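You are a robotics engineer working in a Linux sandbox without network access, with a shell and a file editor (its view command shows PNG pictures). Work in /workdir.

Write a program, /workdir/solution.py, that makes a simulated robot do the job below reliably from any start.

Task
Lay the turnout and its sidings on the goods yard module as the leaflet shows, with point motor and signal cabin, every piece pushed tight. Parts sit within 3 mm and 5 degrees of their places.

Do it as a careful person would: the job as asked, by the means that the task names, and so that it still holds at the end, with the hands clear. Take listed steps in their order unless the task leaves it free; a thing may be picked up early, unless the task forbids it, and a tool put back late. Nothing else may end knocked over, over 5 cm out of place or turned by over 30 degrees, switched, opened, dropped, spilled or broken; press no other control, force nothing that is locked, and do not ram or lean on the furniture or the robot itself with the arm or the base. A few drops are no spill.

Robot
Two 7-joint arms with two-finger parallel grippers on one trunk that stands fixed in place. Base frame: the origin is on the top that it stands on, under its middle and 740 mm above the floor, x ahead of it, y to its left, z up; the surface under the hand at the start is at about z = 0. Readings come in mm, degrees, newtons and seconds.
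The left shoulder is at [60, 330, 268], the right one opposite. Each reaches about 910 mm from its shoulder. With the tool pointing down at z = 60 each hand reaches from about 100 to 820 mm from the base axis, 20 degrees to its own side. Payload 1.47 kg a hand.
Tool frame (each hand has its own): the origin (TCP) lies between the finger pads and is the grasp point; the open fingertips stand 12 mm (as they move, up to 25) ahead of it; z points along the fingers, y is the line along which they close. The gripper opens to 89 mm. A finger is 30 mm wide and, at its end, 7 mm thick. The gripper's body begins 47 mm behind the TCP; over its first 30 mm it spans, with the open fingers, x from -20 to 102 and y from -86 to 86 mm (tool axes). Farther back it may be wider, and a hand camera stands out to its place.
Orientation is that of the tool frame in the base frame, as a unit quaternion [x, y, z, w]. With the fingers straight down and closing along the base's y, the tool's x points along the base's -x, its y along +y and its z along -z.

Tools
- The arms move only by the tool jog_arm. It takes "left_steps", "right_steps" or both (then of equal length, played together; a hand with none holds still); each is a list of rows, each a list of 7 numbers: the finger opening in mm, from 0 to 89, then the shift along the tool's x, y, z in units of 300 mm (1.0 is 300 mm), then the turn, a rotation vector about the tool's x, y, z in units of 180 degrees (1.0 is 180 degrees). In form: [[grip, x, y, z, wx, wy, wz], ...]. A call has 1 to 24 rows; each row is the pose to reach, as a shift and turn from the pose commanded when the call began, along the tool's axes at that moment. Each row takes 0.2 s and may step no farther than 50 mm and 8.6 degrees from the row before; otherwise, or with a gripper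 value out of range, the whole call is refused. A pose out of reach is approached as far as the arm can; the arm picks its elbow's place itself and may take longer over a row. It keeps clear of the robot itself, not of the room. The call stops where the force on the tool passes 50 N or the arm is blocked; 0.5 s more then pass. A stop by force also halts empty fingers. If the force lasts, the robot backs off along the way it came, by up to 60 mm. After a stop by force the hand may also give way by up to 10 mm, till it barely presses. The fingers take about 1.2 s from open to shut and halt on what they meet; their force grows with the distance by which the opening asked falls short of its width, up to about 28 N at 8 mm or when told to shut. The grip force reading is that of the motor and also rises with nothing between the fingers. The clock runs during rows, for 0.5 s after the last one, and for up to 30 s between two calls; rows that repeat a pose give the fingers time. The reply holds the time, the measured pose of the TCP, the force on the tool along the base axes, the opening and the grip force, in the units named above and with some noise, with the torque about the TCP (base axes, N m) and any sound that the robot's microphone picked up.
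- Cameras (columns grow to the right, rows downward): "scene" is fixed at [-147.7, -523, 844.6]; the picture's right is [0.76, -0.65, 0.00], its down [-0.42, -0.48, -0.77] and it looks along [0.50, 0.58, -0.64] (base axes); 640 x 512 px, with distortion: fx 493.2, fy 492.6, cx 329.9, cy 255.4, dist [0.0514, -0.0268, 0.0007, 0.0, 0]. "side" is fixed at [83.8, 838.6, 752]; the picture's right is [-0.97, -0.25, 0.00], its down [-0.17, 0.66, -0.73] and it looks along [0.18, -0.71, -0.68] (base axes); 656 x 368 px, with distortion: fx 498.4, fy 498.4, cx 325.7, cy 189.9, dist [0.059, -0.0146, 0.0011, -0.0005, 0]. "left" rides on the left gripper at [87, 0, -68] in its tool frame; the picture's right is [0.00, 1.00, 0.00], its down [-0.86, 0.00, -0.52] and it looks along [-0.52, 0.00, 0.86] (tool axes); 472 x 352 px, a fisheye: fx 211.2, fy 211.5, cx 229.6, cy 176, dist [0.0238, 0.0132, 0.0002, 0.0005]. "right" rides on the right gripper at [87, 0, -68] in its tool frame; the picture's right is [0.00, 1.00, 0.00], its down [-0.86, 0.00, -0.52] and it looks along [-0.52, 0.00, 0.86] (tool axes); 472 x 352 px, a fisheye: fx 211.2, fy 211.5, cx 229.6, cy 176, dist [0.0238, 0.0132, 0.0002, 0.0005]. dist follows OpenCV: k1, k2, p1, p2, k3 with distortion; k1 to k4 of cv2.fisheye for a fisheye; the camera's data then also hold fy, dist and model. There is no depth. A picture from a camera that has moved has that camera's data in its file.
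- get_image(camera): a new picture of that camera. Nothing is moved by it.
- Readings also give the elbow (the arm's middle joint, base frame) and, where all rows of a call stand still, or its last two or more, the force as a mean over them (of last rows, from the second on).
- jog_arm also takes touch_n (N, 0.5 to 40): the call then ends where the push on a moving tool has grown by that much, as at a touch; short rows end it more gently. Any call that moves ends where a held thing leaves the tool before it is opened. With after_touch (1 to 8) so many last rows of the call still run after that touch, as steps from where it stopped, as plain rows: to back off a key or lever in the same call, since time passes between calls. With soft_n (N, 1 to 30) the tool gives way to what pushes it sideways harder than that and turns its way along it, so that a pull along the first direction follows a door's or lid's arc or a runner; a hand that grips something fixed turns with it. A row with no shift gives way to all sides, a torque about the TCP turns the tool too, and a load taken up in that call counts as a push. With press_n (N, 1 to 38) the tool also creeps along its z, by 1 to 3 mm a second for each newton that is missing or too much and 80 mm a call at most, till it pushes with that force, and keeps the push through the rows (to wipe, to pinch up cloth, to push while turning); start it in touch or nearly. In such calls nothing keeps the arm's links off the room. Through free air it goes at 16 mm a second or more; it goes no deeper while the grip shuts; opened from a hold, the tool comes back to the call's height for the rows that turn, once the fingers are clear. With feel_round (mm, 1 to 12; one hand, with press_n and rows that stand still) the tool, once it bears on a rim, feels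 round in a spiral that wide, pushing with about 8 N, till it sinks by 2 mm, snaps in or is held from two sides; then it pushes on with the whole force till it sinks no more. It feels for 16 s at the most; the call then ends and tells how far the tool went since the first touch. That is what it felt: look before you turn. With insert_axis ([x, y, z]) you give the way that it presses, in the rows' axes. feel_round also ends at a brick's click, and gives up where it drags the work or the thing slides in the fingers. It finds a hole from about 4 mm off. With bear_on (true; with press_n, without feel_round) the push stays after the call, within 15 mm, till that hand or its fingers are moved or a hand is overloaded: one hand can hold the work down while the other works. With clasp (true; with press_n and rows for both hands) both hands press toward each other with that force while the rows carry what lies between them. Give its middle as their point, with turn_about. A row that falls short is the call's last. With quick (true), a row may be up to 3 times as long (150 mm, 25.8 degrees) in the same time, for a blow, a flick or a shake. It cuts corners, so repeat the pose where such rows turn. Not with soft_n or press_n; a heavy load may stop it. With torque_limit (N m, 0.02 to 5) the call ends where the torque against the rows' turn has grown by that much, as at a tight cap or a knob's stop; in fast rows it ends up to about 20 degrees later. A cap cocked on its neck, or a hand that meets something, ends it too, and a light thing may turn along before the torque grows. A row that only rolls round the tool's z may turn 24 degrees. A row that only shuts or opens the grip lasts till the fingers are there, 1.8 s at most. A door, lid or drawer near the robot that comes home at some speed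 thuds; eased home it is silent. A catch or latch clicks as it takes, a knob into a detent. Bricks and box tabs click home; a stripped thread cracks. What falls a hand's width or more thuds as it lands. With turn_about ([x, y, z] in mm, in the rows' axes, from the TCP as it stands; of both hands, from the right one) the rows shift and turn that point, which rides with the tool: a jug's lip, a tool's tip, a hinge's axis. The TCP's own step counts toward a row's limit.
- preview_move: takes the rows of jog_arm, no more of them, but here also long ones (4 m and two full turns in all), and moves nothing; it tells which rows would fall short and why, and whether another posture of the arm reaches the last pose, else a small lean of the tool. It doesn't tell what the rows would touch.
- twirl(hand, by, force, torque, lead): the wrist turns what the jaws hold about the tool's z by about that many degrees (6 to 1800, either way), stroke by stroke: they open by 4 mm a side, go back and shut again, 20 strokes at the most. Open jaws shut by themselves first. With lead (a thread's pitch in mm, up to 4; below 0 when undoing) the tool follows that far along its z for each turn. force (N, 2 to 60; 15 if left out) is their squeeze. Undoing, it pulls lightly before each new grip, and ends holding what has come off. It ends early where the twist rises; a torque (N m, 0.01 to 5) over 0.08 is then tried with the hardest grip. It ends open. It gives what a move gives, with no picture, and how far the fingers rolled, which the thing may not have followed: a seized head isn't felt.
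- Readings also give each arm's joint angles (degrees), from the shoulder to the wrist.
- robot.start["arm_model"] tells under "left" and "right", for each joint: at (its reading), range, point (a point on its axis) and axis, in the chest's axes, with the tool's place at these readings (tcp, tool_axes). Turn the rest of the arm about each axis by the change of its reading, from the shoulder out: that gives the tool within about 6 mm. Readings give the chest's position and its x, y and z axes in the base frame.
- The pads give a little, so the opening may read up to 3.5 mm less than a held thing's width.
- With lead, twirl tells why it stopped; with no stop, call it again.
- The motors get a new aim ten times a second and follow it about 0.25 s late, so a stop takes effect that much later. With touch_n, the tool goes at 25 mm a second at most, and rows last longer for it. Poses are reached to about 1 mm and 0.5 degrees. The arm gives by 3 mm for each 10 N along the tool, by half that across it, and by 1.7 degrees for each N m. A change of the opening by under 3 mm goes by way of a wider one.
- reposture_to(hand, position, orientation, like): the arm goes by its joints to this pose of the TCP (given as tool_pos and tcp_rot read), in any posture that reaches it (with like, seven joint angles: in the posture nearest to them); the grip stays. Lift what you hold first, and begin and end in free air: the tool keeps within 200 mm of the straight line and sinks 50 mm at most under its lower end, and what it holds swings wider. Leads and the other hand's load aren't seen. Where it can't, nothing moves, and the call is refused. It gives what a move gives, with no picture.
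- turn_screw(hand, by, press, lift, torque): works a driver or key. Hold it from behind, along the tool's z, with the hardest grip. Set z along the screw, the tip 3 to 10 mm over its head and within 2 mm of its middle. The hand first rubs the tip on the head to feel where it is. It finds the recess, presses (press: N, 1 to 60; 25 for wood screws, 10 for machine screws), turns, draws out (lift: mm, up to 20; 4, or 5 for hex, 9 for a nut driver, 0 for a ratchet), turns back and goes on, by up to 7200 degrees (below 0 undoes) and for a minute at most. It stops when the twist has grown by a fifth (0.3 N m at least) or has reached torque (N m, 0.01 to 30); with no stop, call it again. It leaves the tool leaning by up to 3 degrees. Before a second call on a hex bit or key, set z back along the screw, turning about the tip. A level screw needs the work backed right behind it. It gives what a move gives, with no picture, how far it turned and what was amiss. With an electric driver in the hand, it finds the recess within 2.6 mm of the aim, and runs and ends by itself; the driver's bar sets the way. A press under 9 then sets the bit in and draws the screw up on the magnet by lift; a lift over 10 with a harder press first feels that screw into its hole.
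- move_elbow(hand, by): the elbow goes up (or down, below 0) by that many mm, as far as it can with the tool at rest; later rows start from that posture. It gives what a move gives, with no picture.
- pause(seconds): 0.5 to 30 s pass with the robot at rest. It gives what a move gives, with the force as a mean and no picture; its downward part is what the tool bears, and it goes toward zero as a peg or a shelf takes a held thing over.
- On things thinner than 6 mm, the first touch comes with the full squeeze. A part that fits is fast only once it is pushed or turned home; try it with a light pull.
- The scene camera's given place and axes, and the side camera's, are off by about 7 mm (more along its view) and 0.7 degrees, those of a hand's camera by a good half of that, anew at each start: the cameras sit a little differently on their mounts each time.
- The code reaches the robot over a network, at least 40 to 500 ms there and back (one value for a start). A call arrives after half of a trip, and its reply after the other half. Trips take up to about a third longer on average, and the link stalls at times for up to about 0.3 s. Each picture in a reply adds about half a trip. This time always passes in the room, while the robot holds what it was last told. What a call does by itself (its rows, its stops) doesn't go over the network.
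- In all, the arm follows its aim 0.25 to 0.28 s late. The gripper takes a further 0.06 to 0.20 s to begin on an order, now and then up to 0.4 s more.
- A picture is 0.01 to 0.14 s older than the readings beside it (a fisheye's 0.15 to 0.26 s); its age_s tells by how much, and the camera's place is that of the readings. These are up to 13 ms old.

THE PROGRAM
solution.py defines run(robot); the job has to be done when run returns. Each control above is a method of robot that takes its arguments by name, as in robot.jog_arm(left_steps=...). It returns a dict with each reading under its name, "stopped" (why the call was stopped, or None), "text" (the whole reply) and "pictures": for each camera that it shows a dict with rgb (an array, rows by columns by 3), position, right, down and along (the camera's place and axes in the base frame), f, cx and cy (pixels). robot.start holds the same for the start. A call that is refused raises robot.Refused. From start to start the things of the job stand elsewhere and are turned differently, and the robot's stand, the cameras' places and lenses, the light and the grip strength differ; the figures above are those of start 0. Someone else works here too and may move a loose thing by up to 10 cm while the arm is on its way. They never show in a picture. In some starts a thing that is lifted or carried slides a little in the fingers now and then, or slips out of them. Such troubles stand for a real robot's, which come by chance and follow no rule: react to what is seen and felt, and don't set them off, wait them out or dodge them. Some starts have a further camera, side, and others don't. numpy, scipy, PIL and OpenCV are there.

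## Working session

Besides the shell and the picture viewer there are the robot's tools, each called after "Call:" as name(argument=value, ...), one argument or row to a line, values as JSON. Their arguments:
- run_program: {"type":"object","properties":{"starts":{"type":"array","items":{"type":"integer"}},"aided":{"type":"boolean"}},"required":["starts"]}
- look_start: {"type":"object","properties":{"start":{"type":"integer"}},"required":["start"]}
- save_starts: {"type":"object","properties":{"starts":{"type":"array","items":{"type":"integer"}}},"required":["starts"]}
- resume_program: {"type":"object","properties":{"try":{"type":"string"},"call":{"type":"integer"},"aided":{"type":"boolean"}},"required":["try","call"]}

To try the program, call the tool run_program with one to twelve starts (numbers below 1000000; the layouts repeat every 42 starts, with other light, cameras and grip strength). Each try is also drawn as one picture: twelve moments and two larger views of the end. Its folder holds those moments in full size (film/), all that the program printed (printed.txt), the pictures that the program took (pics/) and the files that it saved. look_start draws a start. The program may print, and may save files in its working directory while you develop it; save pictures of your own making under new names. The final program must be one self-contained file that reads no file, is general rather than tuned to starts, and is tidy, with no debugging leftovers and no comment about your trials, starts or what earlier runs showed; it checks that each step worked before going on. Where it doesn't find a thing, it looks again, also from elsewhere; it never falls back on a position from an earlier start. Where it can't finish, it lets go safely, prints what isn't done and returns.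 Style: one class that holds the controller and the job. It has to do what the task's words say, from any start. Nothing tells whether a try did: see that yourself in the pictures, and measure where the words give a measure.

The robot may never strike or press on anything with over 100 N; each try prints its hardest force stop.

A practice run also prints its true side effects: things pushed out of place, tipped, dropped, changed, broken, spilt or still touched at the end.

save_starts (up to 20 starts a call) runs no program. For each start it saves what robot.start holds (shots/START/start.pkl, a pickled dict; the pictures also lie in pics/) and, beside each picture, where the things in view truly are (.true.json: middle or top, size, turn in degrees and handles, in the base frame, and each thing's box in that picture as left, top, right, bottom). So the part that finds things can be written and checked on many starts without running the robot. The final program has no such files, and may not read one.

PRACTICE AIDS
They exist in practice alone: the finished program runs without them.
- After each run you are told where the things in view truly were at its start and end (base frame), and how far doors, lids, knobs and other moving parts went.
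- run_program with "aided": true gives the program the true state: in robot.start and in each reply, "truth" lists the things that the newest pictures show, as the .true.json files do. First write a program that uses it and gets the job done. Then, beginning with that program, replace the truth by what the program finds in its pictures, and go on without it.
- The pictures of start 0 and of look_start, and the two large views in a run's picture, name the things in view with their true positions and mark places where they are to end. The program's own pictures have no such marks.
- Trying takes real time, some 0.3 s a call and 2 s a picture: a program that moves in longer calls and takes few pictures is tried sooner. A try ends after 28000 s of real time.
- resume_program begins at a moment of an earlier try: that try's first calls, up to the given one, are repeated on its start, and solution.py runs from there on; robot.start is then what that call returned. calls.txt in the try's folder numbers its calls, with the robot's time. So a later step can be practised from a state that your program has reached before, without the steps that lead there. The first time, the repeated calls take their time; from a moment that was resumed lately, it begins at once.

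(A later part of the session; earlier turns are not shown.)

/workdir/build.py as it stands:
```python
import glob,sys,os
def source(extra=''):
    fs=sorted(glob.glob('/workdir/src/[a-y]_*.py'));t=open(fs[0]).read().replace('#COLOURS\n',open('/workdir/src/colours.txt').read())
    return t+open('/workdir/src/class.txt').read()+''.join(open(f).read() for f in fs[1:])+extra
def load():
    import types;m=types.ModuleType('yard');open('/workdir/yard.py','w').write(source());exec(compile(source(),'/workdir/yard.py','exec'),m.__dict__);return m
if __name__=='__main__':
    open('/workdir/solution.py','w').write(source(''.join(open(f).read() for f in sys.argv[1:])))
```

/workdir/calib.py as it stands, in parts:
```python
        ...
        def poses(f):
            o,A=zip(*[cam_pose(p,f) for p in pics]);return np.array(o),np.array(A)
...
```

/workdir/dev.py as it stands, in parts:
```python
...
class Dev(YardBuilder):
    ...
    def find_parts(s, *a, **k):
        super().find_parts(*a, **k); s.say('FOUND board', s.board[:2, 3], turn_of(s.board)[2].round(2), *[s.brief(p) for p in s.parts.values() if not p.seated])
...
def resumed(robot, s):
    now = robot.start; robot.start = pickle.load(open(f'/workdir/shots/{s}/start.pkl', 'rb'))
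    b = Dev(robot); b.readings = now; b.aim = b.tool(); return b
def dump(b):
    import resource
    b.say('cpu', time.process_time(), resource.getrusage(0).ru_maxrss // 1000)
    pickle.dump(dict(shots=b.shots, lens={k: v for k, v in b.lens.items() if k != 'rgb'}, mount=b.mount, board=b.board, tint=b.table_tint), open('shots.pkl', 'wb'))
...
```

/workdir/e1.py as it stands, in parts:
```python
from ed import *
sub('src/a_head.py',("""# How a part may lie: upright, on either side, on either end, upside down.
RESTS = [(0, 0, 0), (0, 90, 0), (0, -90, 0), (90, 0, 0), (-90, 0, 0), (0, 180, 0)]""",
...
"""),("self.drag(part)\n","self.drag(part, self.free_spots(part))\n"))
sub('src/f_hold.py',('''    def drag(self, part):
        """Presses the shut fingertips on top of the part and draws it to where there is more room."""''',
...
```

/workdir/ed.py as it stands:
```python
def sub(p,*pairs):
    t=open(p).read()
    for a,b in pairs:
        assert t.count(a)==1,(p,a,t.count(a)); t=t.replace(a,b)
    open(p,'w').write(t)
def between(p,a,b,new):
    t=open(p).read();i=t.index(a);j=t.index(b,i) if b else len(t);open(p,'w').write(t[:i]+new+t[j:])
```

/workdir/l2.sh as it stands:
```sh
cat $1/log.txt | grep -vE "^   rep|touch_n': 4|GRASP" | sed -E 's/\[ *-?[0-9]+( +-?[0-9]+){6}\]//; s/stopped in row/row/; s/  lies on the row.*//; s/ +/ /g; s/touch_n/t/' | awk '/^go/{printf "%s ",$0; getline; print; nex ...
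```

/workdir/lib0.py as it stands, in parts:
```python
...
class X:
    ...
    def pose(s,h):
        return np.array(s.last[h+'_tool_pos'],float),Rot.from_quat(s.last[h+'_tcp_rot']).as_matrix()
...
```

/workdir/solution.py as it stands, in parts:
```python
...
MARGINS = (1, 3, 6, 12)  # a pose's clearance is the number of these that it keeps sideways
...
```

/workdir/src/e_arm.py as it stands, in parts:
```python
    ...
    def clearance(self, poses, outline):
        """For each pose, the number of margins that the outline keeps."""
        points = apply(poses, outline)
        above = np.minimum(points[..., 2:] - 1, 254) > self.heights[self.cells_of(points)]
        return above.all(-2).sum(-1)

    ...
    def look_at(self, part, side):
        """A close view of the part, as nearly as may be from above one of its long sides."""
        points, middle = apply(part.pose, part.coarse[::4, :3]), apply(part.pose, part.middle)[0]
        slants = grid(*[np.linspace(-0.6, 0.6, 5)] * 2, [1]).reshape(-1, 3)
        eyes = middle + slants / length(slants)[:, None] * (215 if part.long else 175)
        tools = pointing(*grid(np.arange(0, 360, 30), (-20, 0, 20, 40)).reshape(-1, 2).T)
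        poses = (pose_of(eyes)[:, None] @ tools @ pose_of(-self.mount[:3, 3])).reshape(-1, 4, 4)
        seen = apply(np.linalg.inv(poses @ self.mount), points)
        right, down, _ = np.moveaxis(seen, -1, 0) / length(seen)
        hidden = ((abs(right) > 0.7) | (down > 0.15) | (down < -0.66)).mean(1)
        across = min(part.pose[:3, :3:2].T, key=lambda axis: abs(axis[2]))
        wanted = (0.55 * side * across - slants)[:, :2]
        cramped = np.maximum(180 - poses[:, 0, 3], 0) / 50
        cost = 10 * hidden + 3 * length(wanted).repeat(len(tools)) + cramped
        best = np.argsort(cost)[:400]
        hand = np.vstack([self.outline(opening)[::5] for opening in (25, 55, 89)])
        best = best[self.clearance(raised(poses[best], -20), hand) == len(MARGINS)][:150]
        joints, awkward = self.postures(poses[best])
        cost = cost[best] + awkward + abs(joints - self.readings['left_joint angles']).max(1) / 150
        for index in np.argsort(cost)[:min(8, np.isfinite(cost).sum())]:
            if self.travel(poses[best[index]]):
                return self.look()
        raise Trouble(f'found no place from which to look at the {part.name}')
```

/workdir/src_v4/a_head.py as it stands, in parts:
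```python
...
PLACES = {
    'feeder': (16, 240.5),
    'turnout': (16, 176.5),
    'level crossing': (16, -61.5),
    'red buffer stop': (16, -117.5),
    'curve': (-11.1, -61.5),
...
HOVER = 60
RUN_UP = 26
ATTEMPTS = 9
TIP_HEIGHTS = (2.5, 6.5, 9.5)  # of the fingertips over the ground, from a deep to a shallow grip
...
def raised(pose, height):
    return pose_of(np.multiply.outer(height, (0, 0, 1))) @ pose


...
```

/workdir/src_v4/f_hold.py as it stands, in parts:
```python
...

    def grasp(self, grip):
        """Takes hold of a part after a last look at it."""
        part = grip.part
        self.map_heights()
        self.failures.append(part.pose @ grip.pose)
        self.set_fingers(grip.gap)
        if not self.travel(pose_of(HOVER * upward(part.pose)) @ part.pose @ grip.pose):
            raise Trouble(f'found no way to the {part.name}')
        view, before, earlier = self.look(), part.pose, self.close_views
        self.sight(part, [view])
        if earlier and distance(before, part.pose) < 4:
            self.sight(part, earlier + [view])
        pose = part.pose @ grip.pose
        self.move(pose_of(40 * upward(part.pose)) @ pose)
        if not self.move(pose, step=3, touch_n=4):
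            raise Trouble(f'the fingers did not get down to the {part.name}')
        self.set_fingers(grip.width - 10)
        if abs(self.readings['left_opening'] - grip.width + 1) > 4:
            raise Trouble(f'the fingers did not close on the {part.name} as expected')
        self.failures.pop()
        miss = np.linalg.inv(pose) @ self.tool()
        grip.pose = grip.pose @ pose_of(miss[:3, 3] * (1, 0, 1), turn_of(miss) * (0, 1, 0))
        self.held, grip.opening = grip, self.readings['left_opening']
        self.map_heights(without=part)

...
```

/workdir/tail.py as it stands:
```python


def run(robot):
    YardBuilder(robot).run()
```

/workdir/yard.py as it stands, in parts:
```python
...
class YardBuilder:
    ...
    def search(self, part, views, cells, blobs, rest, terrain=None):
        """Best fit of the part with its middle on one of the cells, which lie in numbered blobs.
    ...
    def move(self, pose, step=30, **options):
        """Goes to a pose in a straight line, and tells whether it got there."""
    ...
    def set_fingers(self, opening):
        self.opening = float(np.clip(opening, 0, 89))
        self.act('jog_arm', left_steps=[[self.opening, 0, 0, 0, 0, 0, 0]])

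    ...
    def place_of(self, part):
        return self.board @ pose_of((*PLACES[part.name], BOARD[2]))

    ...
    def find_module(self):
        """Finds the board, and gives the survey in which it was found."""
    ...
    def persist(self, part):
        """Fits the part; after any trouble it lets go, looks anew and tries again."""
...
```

```bash
cd /workdir && awk '/^== curve/{p=1} /^== concrete/{p=0} p' runs/040_start88/log.txt | sed -E "s/, 'stops so far[^']*'//; s/\['stops so far[^']*'\]//; s/ +/ /g; s/ lies on the row.*//" | grep -E "^==|GRASP|heard|TROU|FOUND|REST|DRAG|limit|GLIDE|!!|\?\?" | cut -c1-230
```

```text
== curve
GRASP cur(334.6 171.4 6.5) yaw 92 lean 0 w22.6 o36.6 cost2.1 [-14.6 -92.5 9.2] to [424.3 180.1]
 !! the curve slipped out of the fingers
TROUBLE the curve slipped out of the fingers
FOUND board [439.8 267.6] 0.0 cur(335.3 170.6 8.8) con(124.0 157.8 25.0) poi(222.1 347.7 -159.8) sig(127.0 458.4 74.5)
== curve
REST [0.0, 0.0, 1.0] [334.6 165.4 7.7] False
GRASP cur(335.8 169.5 9.0) yaw 94 lean 0 w22.6 o36.6 cost2.1 [-14.6 -92.5 9.2] to [424.3 180.1]
 !! the curve slipped out of the fingers
TROUBLE the curve slipped out of the fingers
FOUND board [439.8 267.6] 0.0 cur(345.3 137.9 172.3) con(123.5 158.1 23.4) poi(222.1 348.4 -159.9) sig(126.6 458.4 72.5)
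== curve
REST [-0.0, 0.0, -1.0] [346.7 133.3 9.3] False
GRASP cur(345.3 137.3 173.5) yaw -87 lean -15 w22.1 o31.1 cost7.7 [ -9.7 -57.9 2.7] to [340.3 220.3]
REST [0.02, 0.94, -0.35] [363.7 220.2 68.2] False
TROUBLE the curve is not where it was
FOUND board [439.8 267.6] 0.0 cur(348.8 220.0 -18.8) con(123.7 158.3 25.3) poi(221.7 348.0 -159.6) sig(126.9 458.5 74.0)
== curve
REST [0.91, -0.42, 0.08] [395.4 230.1 30.8] False
GRASP cur(391.7 228.3 179.2) yaw -170 lean 55 w17.0 o31.0 cost11.7 [ -5.3 -69.1 8.3] to [240.4 45.3]
REST [0.01, 0.97, -0.25] [176.8 33.4 69.7] False
TROUBLE the curve is not where it was
FOUND board [439.8 267.6] 0.0 cur(299.0 31.9 174.2) con(124.1 157.6 23.7) poi(221.9 347.9 -159.6) sig(126.8 458.3 73.4)
== curve
REST [0.99, -0.16, 0.0] [304.3 32. 11.9] False
GRASP cur(300.2 32.0 168.2) yaw -10 lean -24 w17.0 o31.0 cost7.5 [ -6.1 -65.9 8.3] to [265.4 120.3]
REST [0.0, 1.0, 0.0] [253.8 111.8 70.2] False
GRASP cur(255.6 111.1 0.8) yaw 91 lean -60 w22.4 o28.4 cost4.2 [-11.5 -69. 11.5] to [424.3 180.1]
 jog 903 [260.8, 82.8, 166.2] [ 6.8 -4.9 31.3] [ 62 23 4 108 -18 108 -23] F [0.5, -0.7, 5.0] o 28.1 ['stops so far: 1, the hardest at 52 N', 'stopped in row 4 (left hand): the force on the tool passed its limit at 52 N (the readin
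TROUBLE found no way to the curve
 jog 908 [261.1, 82.6, 166.0] [ 0.3 -0.2 -0.2] [ 61 23 4 108 -18 108 -23] F [0.3, 0.2, 0.4] o 88.9 ['heard: thud']
FOUND board [439.8 267.6] 0.0 cur(330.2 109.7 14.2) con(123.7 158.2 25.6) poi(221.9 348.2 -160.2) sig(126.7 458.6 74.1)
== curve
REST [-0.97, 0.22, -0.04] [325.9 110.8 19. ] False
GRASP cur(329.9 110.0 10.6) yaw 179 lean -2 w17.0 o31.0 cost6.9 [-12.6 -58.4 8.3] to [247.1 23.2]
REST [0.0, 1.0, 0.0] [255. 10.8 70.2] False
GRASP cur(255.9 12.7 89.6) yaw -0 lean 75 w22.8 o31.8 cost5.1 [-14.1 -88.6 10.8] to [424.3 180.1]
 jog 1042 [278.3, 6.0, 161.8] [ 0.2 -1.4 48.8] [ 12 42 26 96 27 108 -148] F [1.4, 1.0, 6.0] o 31.3 ['stops so far: 2, the hardest at 55 N', 'stopped in row 3 (left hand): the force on the tool passed its limit at 55 N (the reading
TROUBLE found no way to the curve
FOUND board [439.8 267.6] 0.0 cur(256.3 12.8 84.2) con(124.1 158.2 24.8) poi(221.6 348.3 -159.5) sig(127.0 458.3 75.1)
== curve
REST [0.0, 1.0, 0.0] [254.4 10.9 70.2] False
GRASP cur(255.3 12.7 85.7) yaw 176 lean -45 w22.6 o36.6 cost5.4 [-14.4 -90.8 11.4] to [424.3 180.1]
 jog 1122 [275.0, 6.6, 115.7] [-2.3 0.6 -0.6] [ 44 20 -5 115 29 84 20] F [-0.8, 0.6, -0.1] o 37.3 ['heard: thud']
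TROUBLE the curve is not where it was
FOUND board [439.8 267.6] 0.0 cur(161.2 14.2 88.7) con(124.4 158.2 24.4) poi(221.9 347.6 -160.2) sig(127.0 458.2 72.4)
== curve
REST [0.0, 0.0, 1.0] [163.3 12.5 7.7] False
GRASP cur(159.5 14.4 88.8) yaw 174 lean 0 w22.6 o36.6 cost2.6 [-14.6 -92.5 9.2] to [424.3 180.1]
 !! the curve slipped out of the fingers
TROUBLE the curve slipped out of the fingers
FOUND board [439.8 267.6] 0.0 cur(219.2 39.6 60.3) con(123.7 157.6 23.6) poi(222.2 348.1 -159.6) sig(126.8 458.0 75.4)
== curve
REST [0.0, 0.0, 1.0] [220.2 37.5 7.7] False
GRASP cur(217.9 41.0 60.3) yaw 146 lean 0 w22.6 o36.6 cost2.4 [-14.6 -92.5 9.2] to [424.3 180.1]
GRASP cur(416.3 113.6 0.0) yaw -93 lean 0 w22.6 o31.6 cost5.2 [ -16.6 -119.2 9.3] to [428.7 206.1]
 jog 1310 {'touch_n': 10} [414.4, 85.4, 40.3] [ -2.7 -12.1 0.7] [ 35 12 -1 137 1 30 121] F [0.3, -0.5, -0.7] o 22.0 ['heard: snap, pop', "stopped in row 18
GRASP fee(456.2 479.3 -0.2) yaw -90 lean 0 w22.0 o31.0 cost1.4 [ 0. -24.9 10. ] to [455.7 508.1]
 jog 1330 [455.9, 483.7, 39.5] [-0.4 -0.1 -0.3] [-21 12 0 138 0 30 68] F [-2.5, -1.3, 1.1] o 22.0 ['heard: snap']
```

```bash
cd /workdir && grep -n -B9 "!! the curve slipped" runs/040_start88/log.txt | sed -E "s/, 'stops so far[^']*'//; s/\['stops so far[^']*'\]//; s/ +/ /g; s/ lies on the row.*//" | cut -c1-200; grep -n -A1 "!! the curve slipped" runs/040_start88/log.txt | grep jog | cut -c1-330
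```

```text
186-GRASP cur(334.6 171.4 6.5) yaw 92 lean 0 w22.6 o36.6 cost2.1 [-14.6 -92.5 9.2] to [424.3 180.1]
187- jog 404 [399.2, 96.7, 129.3] [-0.6 -0.5 0.4] [ 25 -3 10 138 1 45 94] F [0.5, 0.6, -0.1] o 36.7 
188- rep 408 [331.8, 142.9, 87.5] 0.0 [ 35 -12 0 156 0 36 -54] F [0.2, -0.2, 0.3] o 37.3 
189- fit cur [45] q2.00 s8083 d [0.2 0.6 0. ] [0. 0. 0.2]
190- fit cur [43, 44, 45] q2.19 s24812 d [-0.2 -0.5 0. ] [ 0. 0. -0.3]
191- jog 411 [330.0, 143.4, 66.7] [-1.9 -0.1 -1.1] [ 35 -9 0 157 0 31 -54] F [0.3, -0.5, -0.4] o 36.9 
192- jog 414 {'touch_n': 4} [331.2, 143.3, 27.2] [-0.7 -0.2 -0.6] [ 35 0 0 158 0 22 -54] F [-0.4, -0.2, -0.4] o 36.9 
193- jog 415 [331.3, 143.3, 27.3] [-0.6 -0.2 -0.5] [ 35 0 0 158 0 22 -54] F [-0.2, -0.1, 0.1] o 22.0 
194- jog 416 [331.2, 143.0, 39.8] [-0.7 -0.5 0.2] [ 35 -3 0 158 0 25 -54] F [0.4, 0.7, -0.3] o 21.9 
195: !! the curve slipped out of the fingers
--
223-GRASP cur(335.8 169.5 9.0) yaw 94 lean 0 w22.6 o36.6 cost2.1 [-14.6 -92.5 9.2] to [424.3 180.1]
224- jog 473 [401.3, 96.1, 128.9] [ 0.2 -0.4 0. ] [ 24 -2 10 138 0 45 94] F [-0.3, 0.4, 0.2] o 36.9 
225- rep 477 [334.5, 141.1, 88.1] 1.0 [ 33 -12 1 156 0 36 -52] F [0.5, 0.0, 0.8] o 36.9 
226- fit cur [55] q2.03 s8174 d [0.3 0.8 0. ] [ 0. 0. -0.4]
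227- fit cur [53, 54, 55] q2.19 s24804 d [-0.1 -0.5 0. ] [0. 0. 0.2]
228- jog 480 [335.0, 141.1, 68.0] [ 0.6 -0.6 0.2] [ 33 -8 1 156 0 32 -52] F [0.6, 0.0, 0.9] o 36.9 
229- jog 483 {'touch_n': 4} [334.1, 142.2, 27.9] [-0.3 0.5 0.1] [ 33 0 2 157 0 23 -51] F [0.8, -0.3, -0.5] o 36.9 
230- jog 485 [335.0, 141.3, 28.2] [ 0.6 -0.4 0.4] [ 33 0 2 157 0 23 -51] F [-0.2, 0.2, -0.1] o 21.8 
231- jog 486 [333.7, 140.7, 40.5] [-0.7 -1. 0.2] [ 33 -3 2 157 0 26 -51] F [0.5, -0.3, -0.4] o 21.8 
232: !! the curve slipped out of the fingers
--
534- jog 1185 [234.7, 79.6, 129.1] [-0.3 0.3 0.2] [ 75 -25 -20 158 -12 47 -145] F [0.8, -0.9, 0.4] o 36.9 
535- rep 1190 [187.0, 8.5, 87.7] 2.0 [ 67 -9 2 153 1 36 62] F [-0.2, 0.2, -0.2] o 36.9 
536- pau 1191 [187.0, 8.6, 87.6] [ 67 -9 2 153 1 36 62] F [0.4, 0.4, -0.6] o 36.9 
537- fit cur [123] q1.90 s7756 d [ 0. -1. 0.] [ 0. 0. -0.3]
538- fit cur [121, 122, 123] q2.14 s24380 d [-0.1 -0.1 0. ] [0. 0. 0.1]
539- jog 1194 [189.1, 7.1, 67.4] [ 1.2 -0.7 -0.4] [ 66 -5 2 154 0 32 62] F [-0.1, 1.0, -0.2] o 36.9 
540- jog 1197 {'touch_n': 4} [188.0, 7.6, 28.1] [ 0.1 -0.2 0.3] [ 66 2 2 154 0 23 62] F [0.0, -0.2, -0.7] o 36.9 
541- jog 1199 [188.0, 7.6, 28.1] [ 0.1 -0.2 0.3] [ 66 2 2 154 0 23 62] F [0.9, -0.5, 1.0] o 22.2 
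542- jog 1200 [187.9, 7.9, 40.2] [-0. 0.1 0.1] [ 66 0 2 154 0 26 62] F [0.8, 0.4, -0.1] o 22.2 
543: !! the curve slipped out of the fingers
196-   jog 418  [347.1, 132.3, 47.7] [-62.7  45.9 -20.6] [ 34  -1   0 154   0  28 -55] F [-0.5, 0.0, -0.5] o 12.9 ['stopped in row 3 (left hand): the held thing left the tool; the commanded pose is now the measured one']
233-   jog 489  [410.0, 84.8, 69.3] [ 0.3 -1.3  0.1] [ 32   8   2 137   0  35 -60] F [-0.9, 0.1, -0.4] o 12.7 ['stopped in row 8 (left hand): the held thing left the tool; the commanded pose is now the measured one']
544-   jog 1202  [254.8, 12.5, 42.1] [-56.5 -18.2   1.9] [ 59   4  -1 149   1  28  24] F [0.4, -0.2, 0.9] o 11.7 ['stops so far: 2, the hardest at 55 N', 'stopped in row 8 (left hand): the held thing left the tool; the commanded pose is now the measured one']
```

```bash
cd /workdir && for r in 040_start88 040_start94; do n=$(grep -n "TROUBLE the fingers did not close" runs/$r/log.txt | head -1 | cut -d: -f1); sed -n "$((n-10)),$((n))p" runs/$r/log.txt | sed -E 's/ +/ /g; s/ lies on the row.*//' | cut -c1-200; grep FOUND runs/$r/log.txt | head -2 | cut -c1-230; done
```

```text
 fit fee [13, 14] q2.35 s12380 d [-0.2 -0.9 0. ] [0. 0. 0.5]
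 fit fee [13, 14] q1.46 s7715 d [ 0.3 -1.8 0. ] [0. 0. 0.1]
GRASP fee(209.1 431.4 22.3) yaw 112 lean 30 w22.0 o36.0 cost2.8 [ 0. -31.6 12.6] to [455.7 482.1]
 jog 81 [336.5, 399.8, 90.2] [ 0.2 -0.3 0.3] [-15 -22 1 164 1 38 105] F [0.4, -0.5, -0.4] o 35.4 
 rep 87 [209.1, 432.8, 92.3] 1.0 [ -60 -33 -2 171 25 63 -144] F [-0.4, -0.5, 0.0] o 35.4 
 fit fee [15] q2.09 s4306 d [-0.1 0.7 0. ] [0. 0. 0.3]
 fit fee [13, 14, 15] q2.28 s16606 d [ 0.1 -0.4 0. ] [ 0. 0. -0.2]
 jog 90 [208.8, 432.7, 73.1] [ 0.4 -0.3 1.2] [ -59 -28 -2 172 26 58 -146] F [-0.4, 0.9, -0.3] o 35.4 
 jog 93 {'touch_n': 4} [209.2, 432.9, 32.7] [ 0.8 -0.1 0.8] [ -55 -16 -3 173 32 47 -153] F [-0.7, -0.8, 0.0] o 35.4 
 jog 95 [209.0, 432.7, 32.7] [ 0.6 -0.3 0.8] [ -55 -16 -3 173 32 47 -153] F [-0.3, -0.6, -0.4] o 11.6 
TROUBLE the fingers did not close on the feeder as expected
FOUND board [439.8 267.6] 0.0 fee(209.0 432.3 21.8) tur(325.6 415.4 4.6) lev(251.9 255.1 -22.0) red(249.4 139.6 -27.1) cur(334.0 173.1 6.3) con(123.5 158.2 25.3) poi(221.9 347.7 -160.1) sig(126.9 458.4 73.2)
FOUND board [439.8 267.6] 0.0 fee(256.8 409.3 7.4) tur(325.6 416.3 4.6) lev(252.5 254.3 -23.2) red(249.2 139.8 -26.5) cur(334.2 171.2 6.3) con(124.5 157.3 24.9) poi(221.7 348.0 -159.5) sig(127.0 458.1 74.2)
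 fit cur [33, 34] q2.14 s15660 d [-0.8 -0. 0. ] [ 0. 0. -0.3]
 fit cur [33, 34] q1.88 s13741 d [ 0.3 -3.9 0. ] [ 0. 0. -0.6]
GRASP cur(274.5 -26.5 13.6) yaw 99 lean 0 w22.6 o36.6 cost2.1 [-14.6 -92.5 9.2] to [374.6 30.1]
 jog 344 [341.0, 50.3, 119.3] [ 0.2 -0.2 -0.1] [ 44 -4 0 141 0 43 -15] F [0.7, 0.6, 0.2] o 37.0 
 rep 346 [276.2, -54.3, 88.6] 1.0 [ 60 7 1 134 0 39 -20] F [-1.0, 0.8, 0.4] o 37.4 
 fit cur [35] q2.05 s7123 d [0.5 0.2 0. ] [ 0. 0. -0.2]
 fit cur [33, 34, 35] q2.11 s22688 d [-0.2 0.1 0. ] [0. 0. 0.2]
 jog 351 [275.3, -55.1, 67.8] [-0.1 -0.8 0. ] [ 60 10 1 134 -1 36 -20] F [0.3, 0.0, 0.1] o 37.4 
 jog 354 {'touch_n': 4} [275.6, -54.4, 27.6] [ 0.2 -0.1 -0.2] [ 60 16 1 135 -1 29 -20] F [-0.6, 0.4, -0.3] o 37.0 
 jog 356 [275.6, -54.4, 27.6] [ 0.2 -0.1 -0.2] [ 60 16 1 135 -1 29 -20] F [-0.5, 0.3, 0.6] o 12.9 
TROUBLE the fingers did not close on the curve as expected
FOUND board [390.  117.6] 0.03 fee(206.5 334.0 1.0) tur(270.2 280.3 -0.0) lev(214.6 99.5 27.8) red(158.7 -14.8 -33.1) cur(275.2 -26.3 13.9) con(305.7 -162.3 -21.0) poi(306.2 98.7 164.3) sig(168.3 191.8 -80.8)
FOUND board [390.  117.6] 0.03 cur(227.2 62.4 17.7) con(305.9 -163.1 -19.5) poi(306.3 98.7 165.4) sig(168.0 191.7 -82.2)
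```

```bash
cd /workdir && cat t23.py x3.py; python build.py tail.py; OMP_NUM_THREADS=1 timeout 550 python t23.py 2>&1 | tail -40
```

```text
# offline: how a fallen part gets back to its place
from t4 import *
b=offline(int(sys.argv[1]))
keep={n:p.pose for n,p in b.parts.items()}
for n in PLACES: b.parts[n].pose=None
def side(P): return ['x','y','z'][abs(P[2,:3]).argmax()]+'+-'[int(P[2,abs(P[2,:3]).argmax()]<0)]
for n in sys.argv[2:]:
  p=b.parts[[k for k in PLACES if k.startswith(n)][0]];n=p.name
  pl=b.place_of(p);tg=pl@pose_of((-RUN_UP/6*(n=='curve'),-RUN_UP,0)) if n in TRACK_LENGTH else pl
  for rest in RESTS[5:]:
    for yaw in (170,20):
      p.pose=pose_of(apply(b.board,(-130,60,0))[0],(0,0,yaw))@b.resting(p,rest);out=[side(p.pose)];t=time.time()
      for moves in range(4):
        b.map_heights(p);G=b.carrying_grips(p,p.pose);g=b.choose_grip(G,p.pose,tg,p.middle);a=None
        if not g or g.cost>6 and not moves: a=b.detour(p,G,tg)
        if g and (not a or g.cost<a.cost): out.append('direct '+d(g));break
        if not a: out.append('NONE');break
        out.append('%s to %s'%(d(a),side(a.target)));p.pose=a.target
      print(n[:3],yaw,' | '.join(out),'%.0fs'%(time.time()-t),flush=True)
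  p.pose=None
class Dropper(Dev):
    dropped = set()
    def act(s, control, **k):
        rows = k.get('left_steps', [])
        if s.held and s.held.part.name not in s.dropped and __import__('sys')._getframe(1).f_code.co_name == 'glide':
            part = s.held.part; rnd = np.random.default_rng(int(abs(s.aim[1, 3]) * 1000)); R = np.array(rows)
            M = apply(s.aim @ pose_of(R[:, 1:4] * 300, R[:, 4:] * 180) @ np.linalg.inv(s.held.pose), part.middle)[:, 0]
            edge = M[:, 0] - (s.board[0, 3] - 62)
            bad = np.flatnonzero(((edge > -30) & (edge < 5)) | (s.gap_to_parts(M, part) < 12))
            if len(bad):
                s.dropped.add(part.name); i = rnd.choice(bad); g = s.held; s.held = None; s.opening = min(s.opening + 17, 89)
                rows = rows[:i + 1] + [[s.opening, *rows[i][1:]]] * 4
                super().act(control, left_steps=rows[-24:] if len(rows) <= 24 else rows[:24]); s.aim = s.tool(); part.pose = part.last_seen = s.aim @ np.linalg.inv(g.pose)
                s.say('DROP', part.name, M[i])
                raise Trouble(f'dropped the {part.name}')
        return super().act(control, **k)
def run(robot):
    b = Dropper(robot)
    try: b.run()
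    finally: dump(b)
Traceback (most recent call last):
  File "/workdir/t23.py", line 3, in <module>
    b=offline(int(sys.argv[1]))
                  ~~~~~~~~^^^
IndexError: list index out of range
```

```bash
cd /workdir && python - <<'E'
import glob,re
n=0;bad=[];runs=0
for f in sorted(glob.glob('runs/02[2-9]*/log.txt')+glob.glob('runs/0[34]*/log.txt')):
    t=open(f).read()
    if 'DROP ' in t: continue
    runs+=1;L=t.split('\n')
    for i,l in enumerate(L):
        if l.startswith('TROUBLE') and 'slipped' in l:
            n+=1
            r=next((m for m in L[i:i+120] if m.startswith('REST')),'')
            pos=re.search(r'\[[-0-9., ]+\]',L[i-1])
            if r:
                v=eval(re.search(r'\[.*?\]',r).group(0))
                if v[2]<0.98: bad.append((f[5:-8],l[12:16],v,pos and pos.group(0)))
print(runs,n);[print(b) for b in bad]
E
sed -i 's/for rest in RESTS\[5:\]:/for rest in (RESTS[1],RESTS[5]):/; s/for yaw in (170,20):/for yaw in (20,):/' t23.py; OMP_NUM_THREADS=1 timeout 500 python t23.py 0 fee red con poi sig 2>&1 | tail -40
```

```text
fee 20 x- | L0 w71+14 c8.7 to x- | direct L75 w64+14 c8.6 61s
fee 20 z- | L-14 w71+14 c11.8 to x- | direct L75 w64+14 c13.2 12s
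red 20 x- | L0 w46+14 c7.8 to x- | direct L75 w46+14 c6.8 32s
red 20 z- | L-14 w53+14 c11.0 to x- | direct L75 w46+14 c7.3 13s
con 20 x- | L60 w53+5 c11.2 to z+ | direct L-14 w22+14 c1.9 15s
con 20 z- | L-29 w53+14 c12.0 to x- | direct L60 w46+14 c9.2 16s
poi 20 x- | L-14 w42+14 c13.1 to z+ | direct L0 w42+14 c3.7 5s
poi 20 z- | L-14 w42+14 c8.1 to x- | direct L75 w42+14 c9.8 12s
sig 20 x- | L-14 w44+14 c5.1 to z+ | direct L0 w44+14 c1.9 37s
sig 20 z- | L-14 w40+14 c5.6 to x- | direct L75 w44+14 c7.3 26sTraceback (most recent call last):
  File "<stdin>", line 13, in <module>
  File "<string>", line 1
    [0. 0. 1.]
     ^^^^^
SyntaxError: invalid syntax. Perhaps you forgot a comma?
```

```bash
cd /workdir && python - <<'E'
import glob,re
n=0;bad=[];runs=0
for f in sorted(glob.glob('runs/02[2-9]*/log.txt')+glob.glob('runs/0[34]*/log.txt')):
    t=open(f).read()
    if 'DROP ' in t: continue
    runs+=1;L=t.split('\n')
    for i,l in enumerate(L):
        if l.startswith('TROUBLE') and 'slipped' in l:
            n+=1
            r=next((m for m in L[i:i+120] if m.startswith('REST')),'')
            pos=re.search(r'\[[-0-9., ]+\]',L[i-1])
            if r:
                v=[float(x) for x in re.findall(r'-?[0-9.]+',r)[:3]]
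                if v[2]<0.98: bad.append((f[5:-8],l[12:16],v,pos and pos.group(0)))
print(runs,n);[print(b) for b in bad]
E
```

```text
57 23
('024_start25', 'sign', [0.0, -1.0, 0.0], '[335.5, 394.1, 228.9]')
('028_start22', 'sign', [1.0, 0.0, 0.0], '[183.5, 20.4, 67.5]')
('033_start15', 'sign', [-0.93, -0.03, 0.37], '[383.7, 564.7, 70.6]')
('033_start15', 'sign', [-0.0, 1.0, 0.06], '[389.2, 600.1, 69.0]')
('038_start24', 'sign', [-1.0, 0.0, 0.0], '[368.8, 414.9, 67.7]')
('040_start88', 'curv', [-0.0, 0.0, -1.0], '[410.0, 84.8, 69.3]')
('040_start89', 'sign', [1.0, 0.0, 0.0], '[230.3, 638.7, 54.0]')
```

```bash
cd /workdir && python - <<'E'
from ed import sub
sub('src/f_hold.py',
("""    def grasp(self, grip):
""","""    def open_for(self, grip):
        \"\"\"Opens the fingers for the grip's part, and all the way if that stands up tall.\"\"\"
        self.set_fingers(89 if grip.part.long and abs(grip.part.pose[2, 1]) > 0.7 else grip.gap)

    def grasp(self, grip):
"""),
("""        self.failures.append(part.pose @ grip.pose)
        self.set_fingers(grip.gap)
""","""        self.failures.append(part.pose @ grip.pose)
        self.open_for(grip)
"""),
("""        self.set_fingers(grip.gap)
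        self.move(raised(self.aim, HOVER))
""","""        self.open_for(grip)
        self.move(raised(self.aim, HOVER))
"""))
sub('src/a_head.py',("ATTEMPTS = 9","ATTEMPTS = 14"))
E
cat > x5.py <<'E'


def run(robot):
    b = resumed(robot, 88)
    try:
        b.opening = 30; b.move(raised(b.aim, 100))
        views = b.find_module()
        for n in list(PLACES)[:4]:
            p = b.parts[n]; p.pose, p.seated, p.snapped = b.place_of(p), True, True; b.snaps += 1
        b.find_parts(views)
        b.persist(b.parts['curve'])
    finally: dump(b)
E
python build.py dev.py x5.py; awk '{t=$0} /48[5-9]\.|49[0-3]\./' runs/040_start88/calls.txt | cut -c1-100 | head; grep -n "thud\|GRASP cur\|TROUBLE" runs/040_start88/log.txt | head -0; sed -n 1,3p runs/040_start88/calls.txt | cut -c1-200
```

```text
263 486.0 s jog_arm
264 488.6 s jog_arm
265 490.1 s pause
266 491.1 s jog_arm
267 492.3 s jog_arm
714 1486.6 s reposture_to
715 1487.7 s pause
716 1487.7 s get_image
717 1491.1 s reposture_to
718 1492.2 s pause
1 3.0 s reposture_to
2 3.9 s jog_arm
3 6.0 s reposture_to
```

Call:
save_starts(
  starts=[88],
)

```text
shots/88: start.pkl, pics/000_scene.true.json, pics/000_right.true.json, pics/000_left.true.json, pics/000_side.true.json
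```

Call:
resume_program(
  try="runs/040_start88",
  call=267,
)

```text
start 88: the program ran to its end; ended at 779 s after 142 calls; force stops 0; side effects: none; picture: runs/042_start88/film.png
truly, at the start (base frame, mm): feeder track section middle [209.0, 432.0, 10.0], turned 22.0 degrees; turnout section middle [326.0, 415.0, 9.0], turned 5.0 degrees; level crossing section middle [253.0, 255.0, 9.0], turned -22.0 degrees; red buffer stop middle [249.0, 140.0, 13.0], turned -27.0 degrees; curved track section middle [335.0, 171.0, 9.0], turned 6.0 degrees; concrete buffer stop middle [124.0, 158.0, 14.0], turned 27.0 degrees; point motor middle [222.0, 348.0, 9.0], turned 110.0 degrees; signal cabin middle [127.0, 458.0, 23.0], turned -17.0 degrees; grey cleaning caddy middle [187.0, 715.0, 12.0], turned -90.0 degrees; pier footing middle [365.0, -112.0, 11.0], turned -91.0 degrees; stone abutment middle [250.0, -114.0, 31.0], turned 94.0 degrees; swab tube middle [437.0, 691.0, 43.0], turned -90.0 degrees; goods yard leaflet middle [629.0, 202.0, 133.0], turned -93.0 degrees; rail cleaner bottle middle [437.0, 752.0, 48.0], turned -90.0 degrees; pier footing middle [365.0, -174.0, 11.0], turned -91.0 degrees; oil bottle middle [437.0, 636.0, 36.0], turned -90.0 degrees
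truly, at the end (base frame, mm): feeder track section middle [456.0, 479.0, 22.0], turned 0.0 degrees; turnout section middle [442.0, 328.0, 21.0], turned 0.0 degrees; level crossing section middle [456.0, 181.0, 21.0], turned 0.0 degrees; red buffer stop middle [455.0, 130.0, 25.0], turned 0.0 degrees; curved track section middle [420.0, 139.0, 21.0], turned 0.0 degrees; concrete buffer stop middle [124.0, 158.0, 14.0], turned 27.0 degrees; point motor middle [222.0, 348.0, 9.0], turned 110.0 degrees; signal cabin middle [127.0, 458.0, 23.0], turned -17.0 degrees; pier footing middle [365.0, -112.0, 11.0], turned -91.0 degrees; goods yard leaflet middle [629.0, 202.0, 133.0], turned -93.0 degrees; stone abutment middle [250.0, -114.0, 31.0], turned 94.0 degrees; pier footing middle [365.0, -174.0, 11.0], turned -91.0 degrees; girder span middle [297.0, -165.0, 8.0], turned -92.0 degrees; pier footing middle [365.0, -236.0, 11.0], turned -93.0 degrees; pier cap middle [365.0, -299.0, 9.0], turned -87.0 degrees; girder span middle [297.0, -293.0, 8.0], turned -92.0 degrees
```

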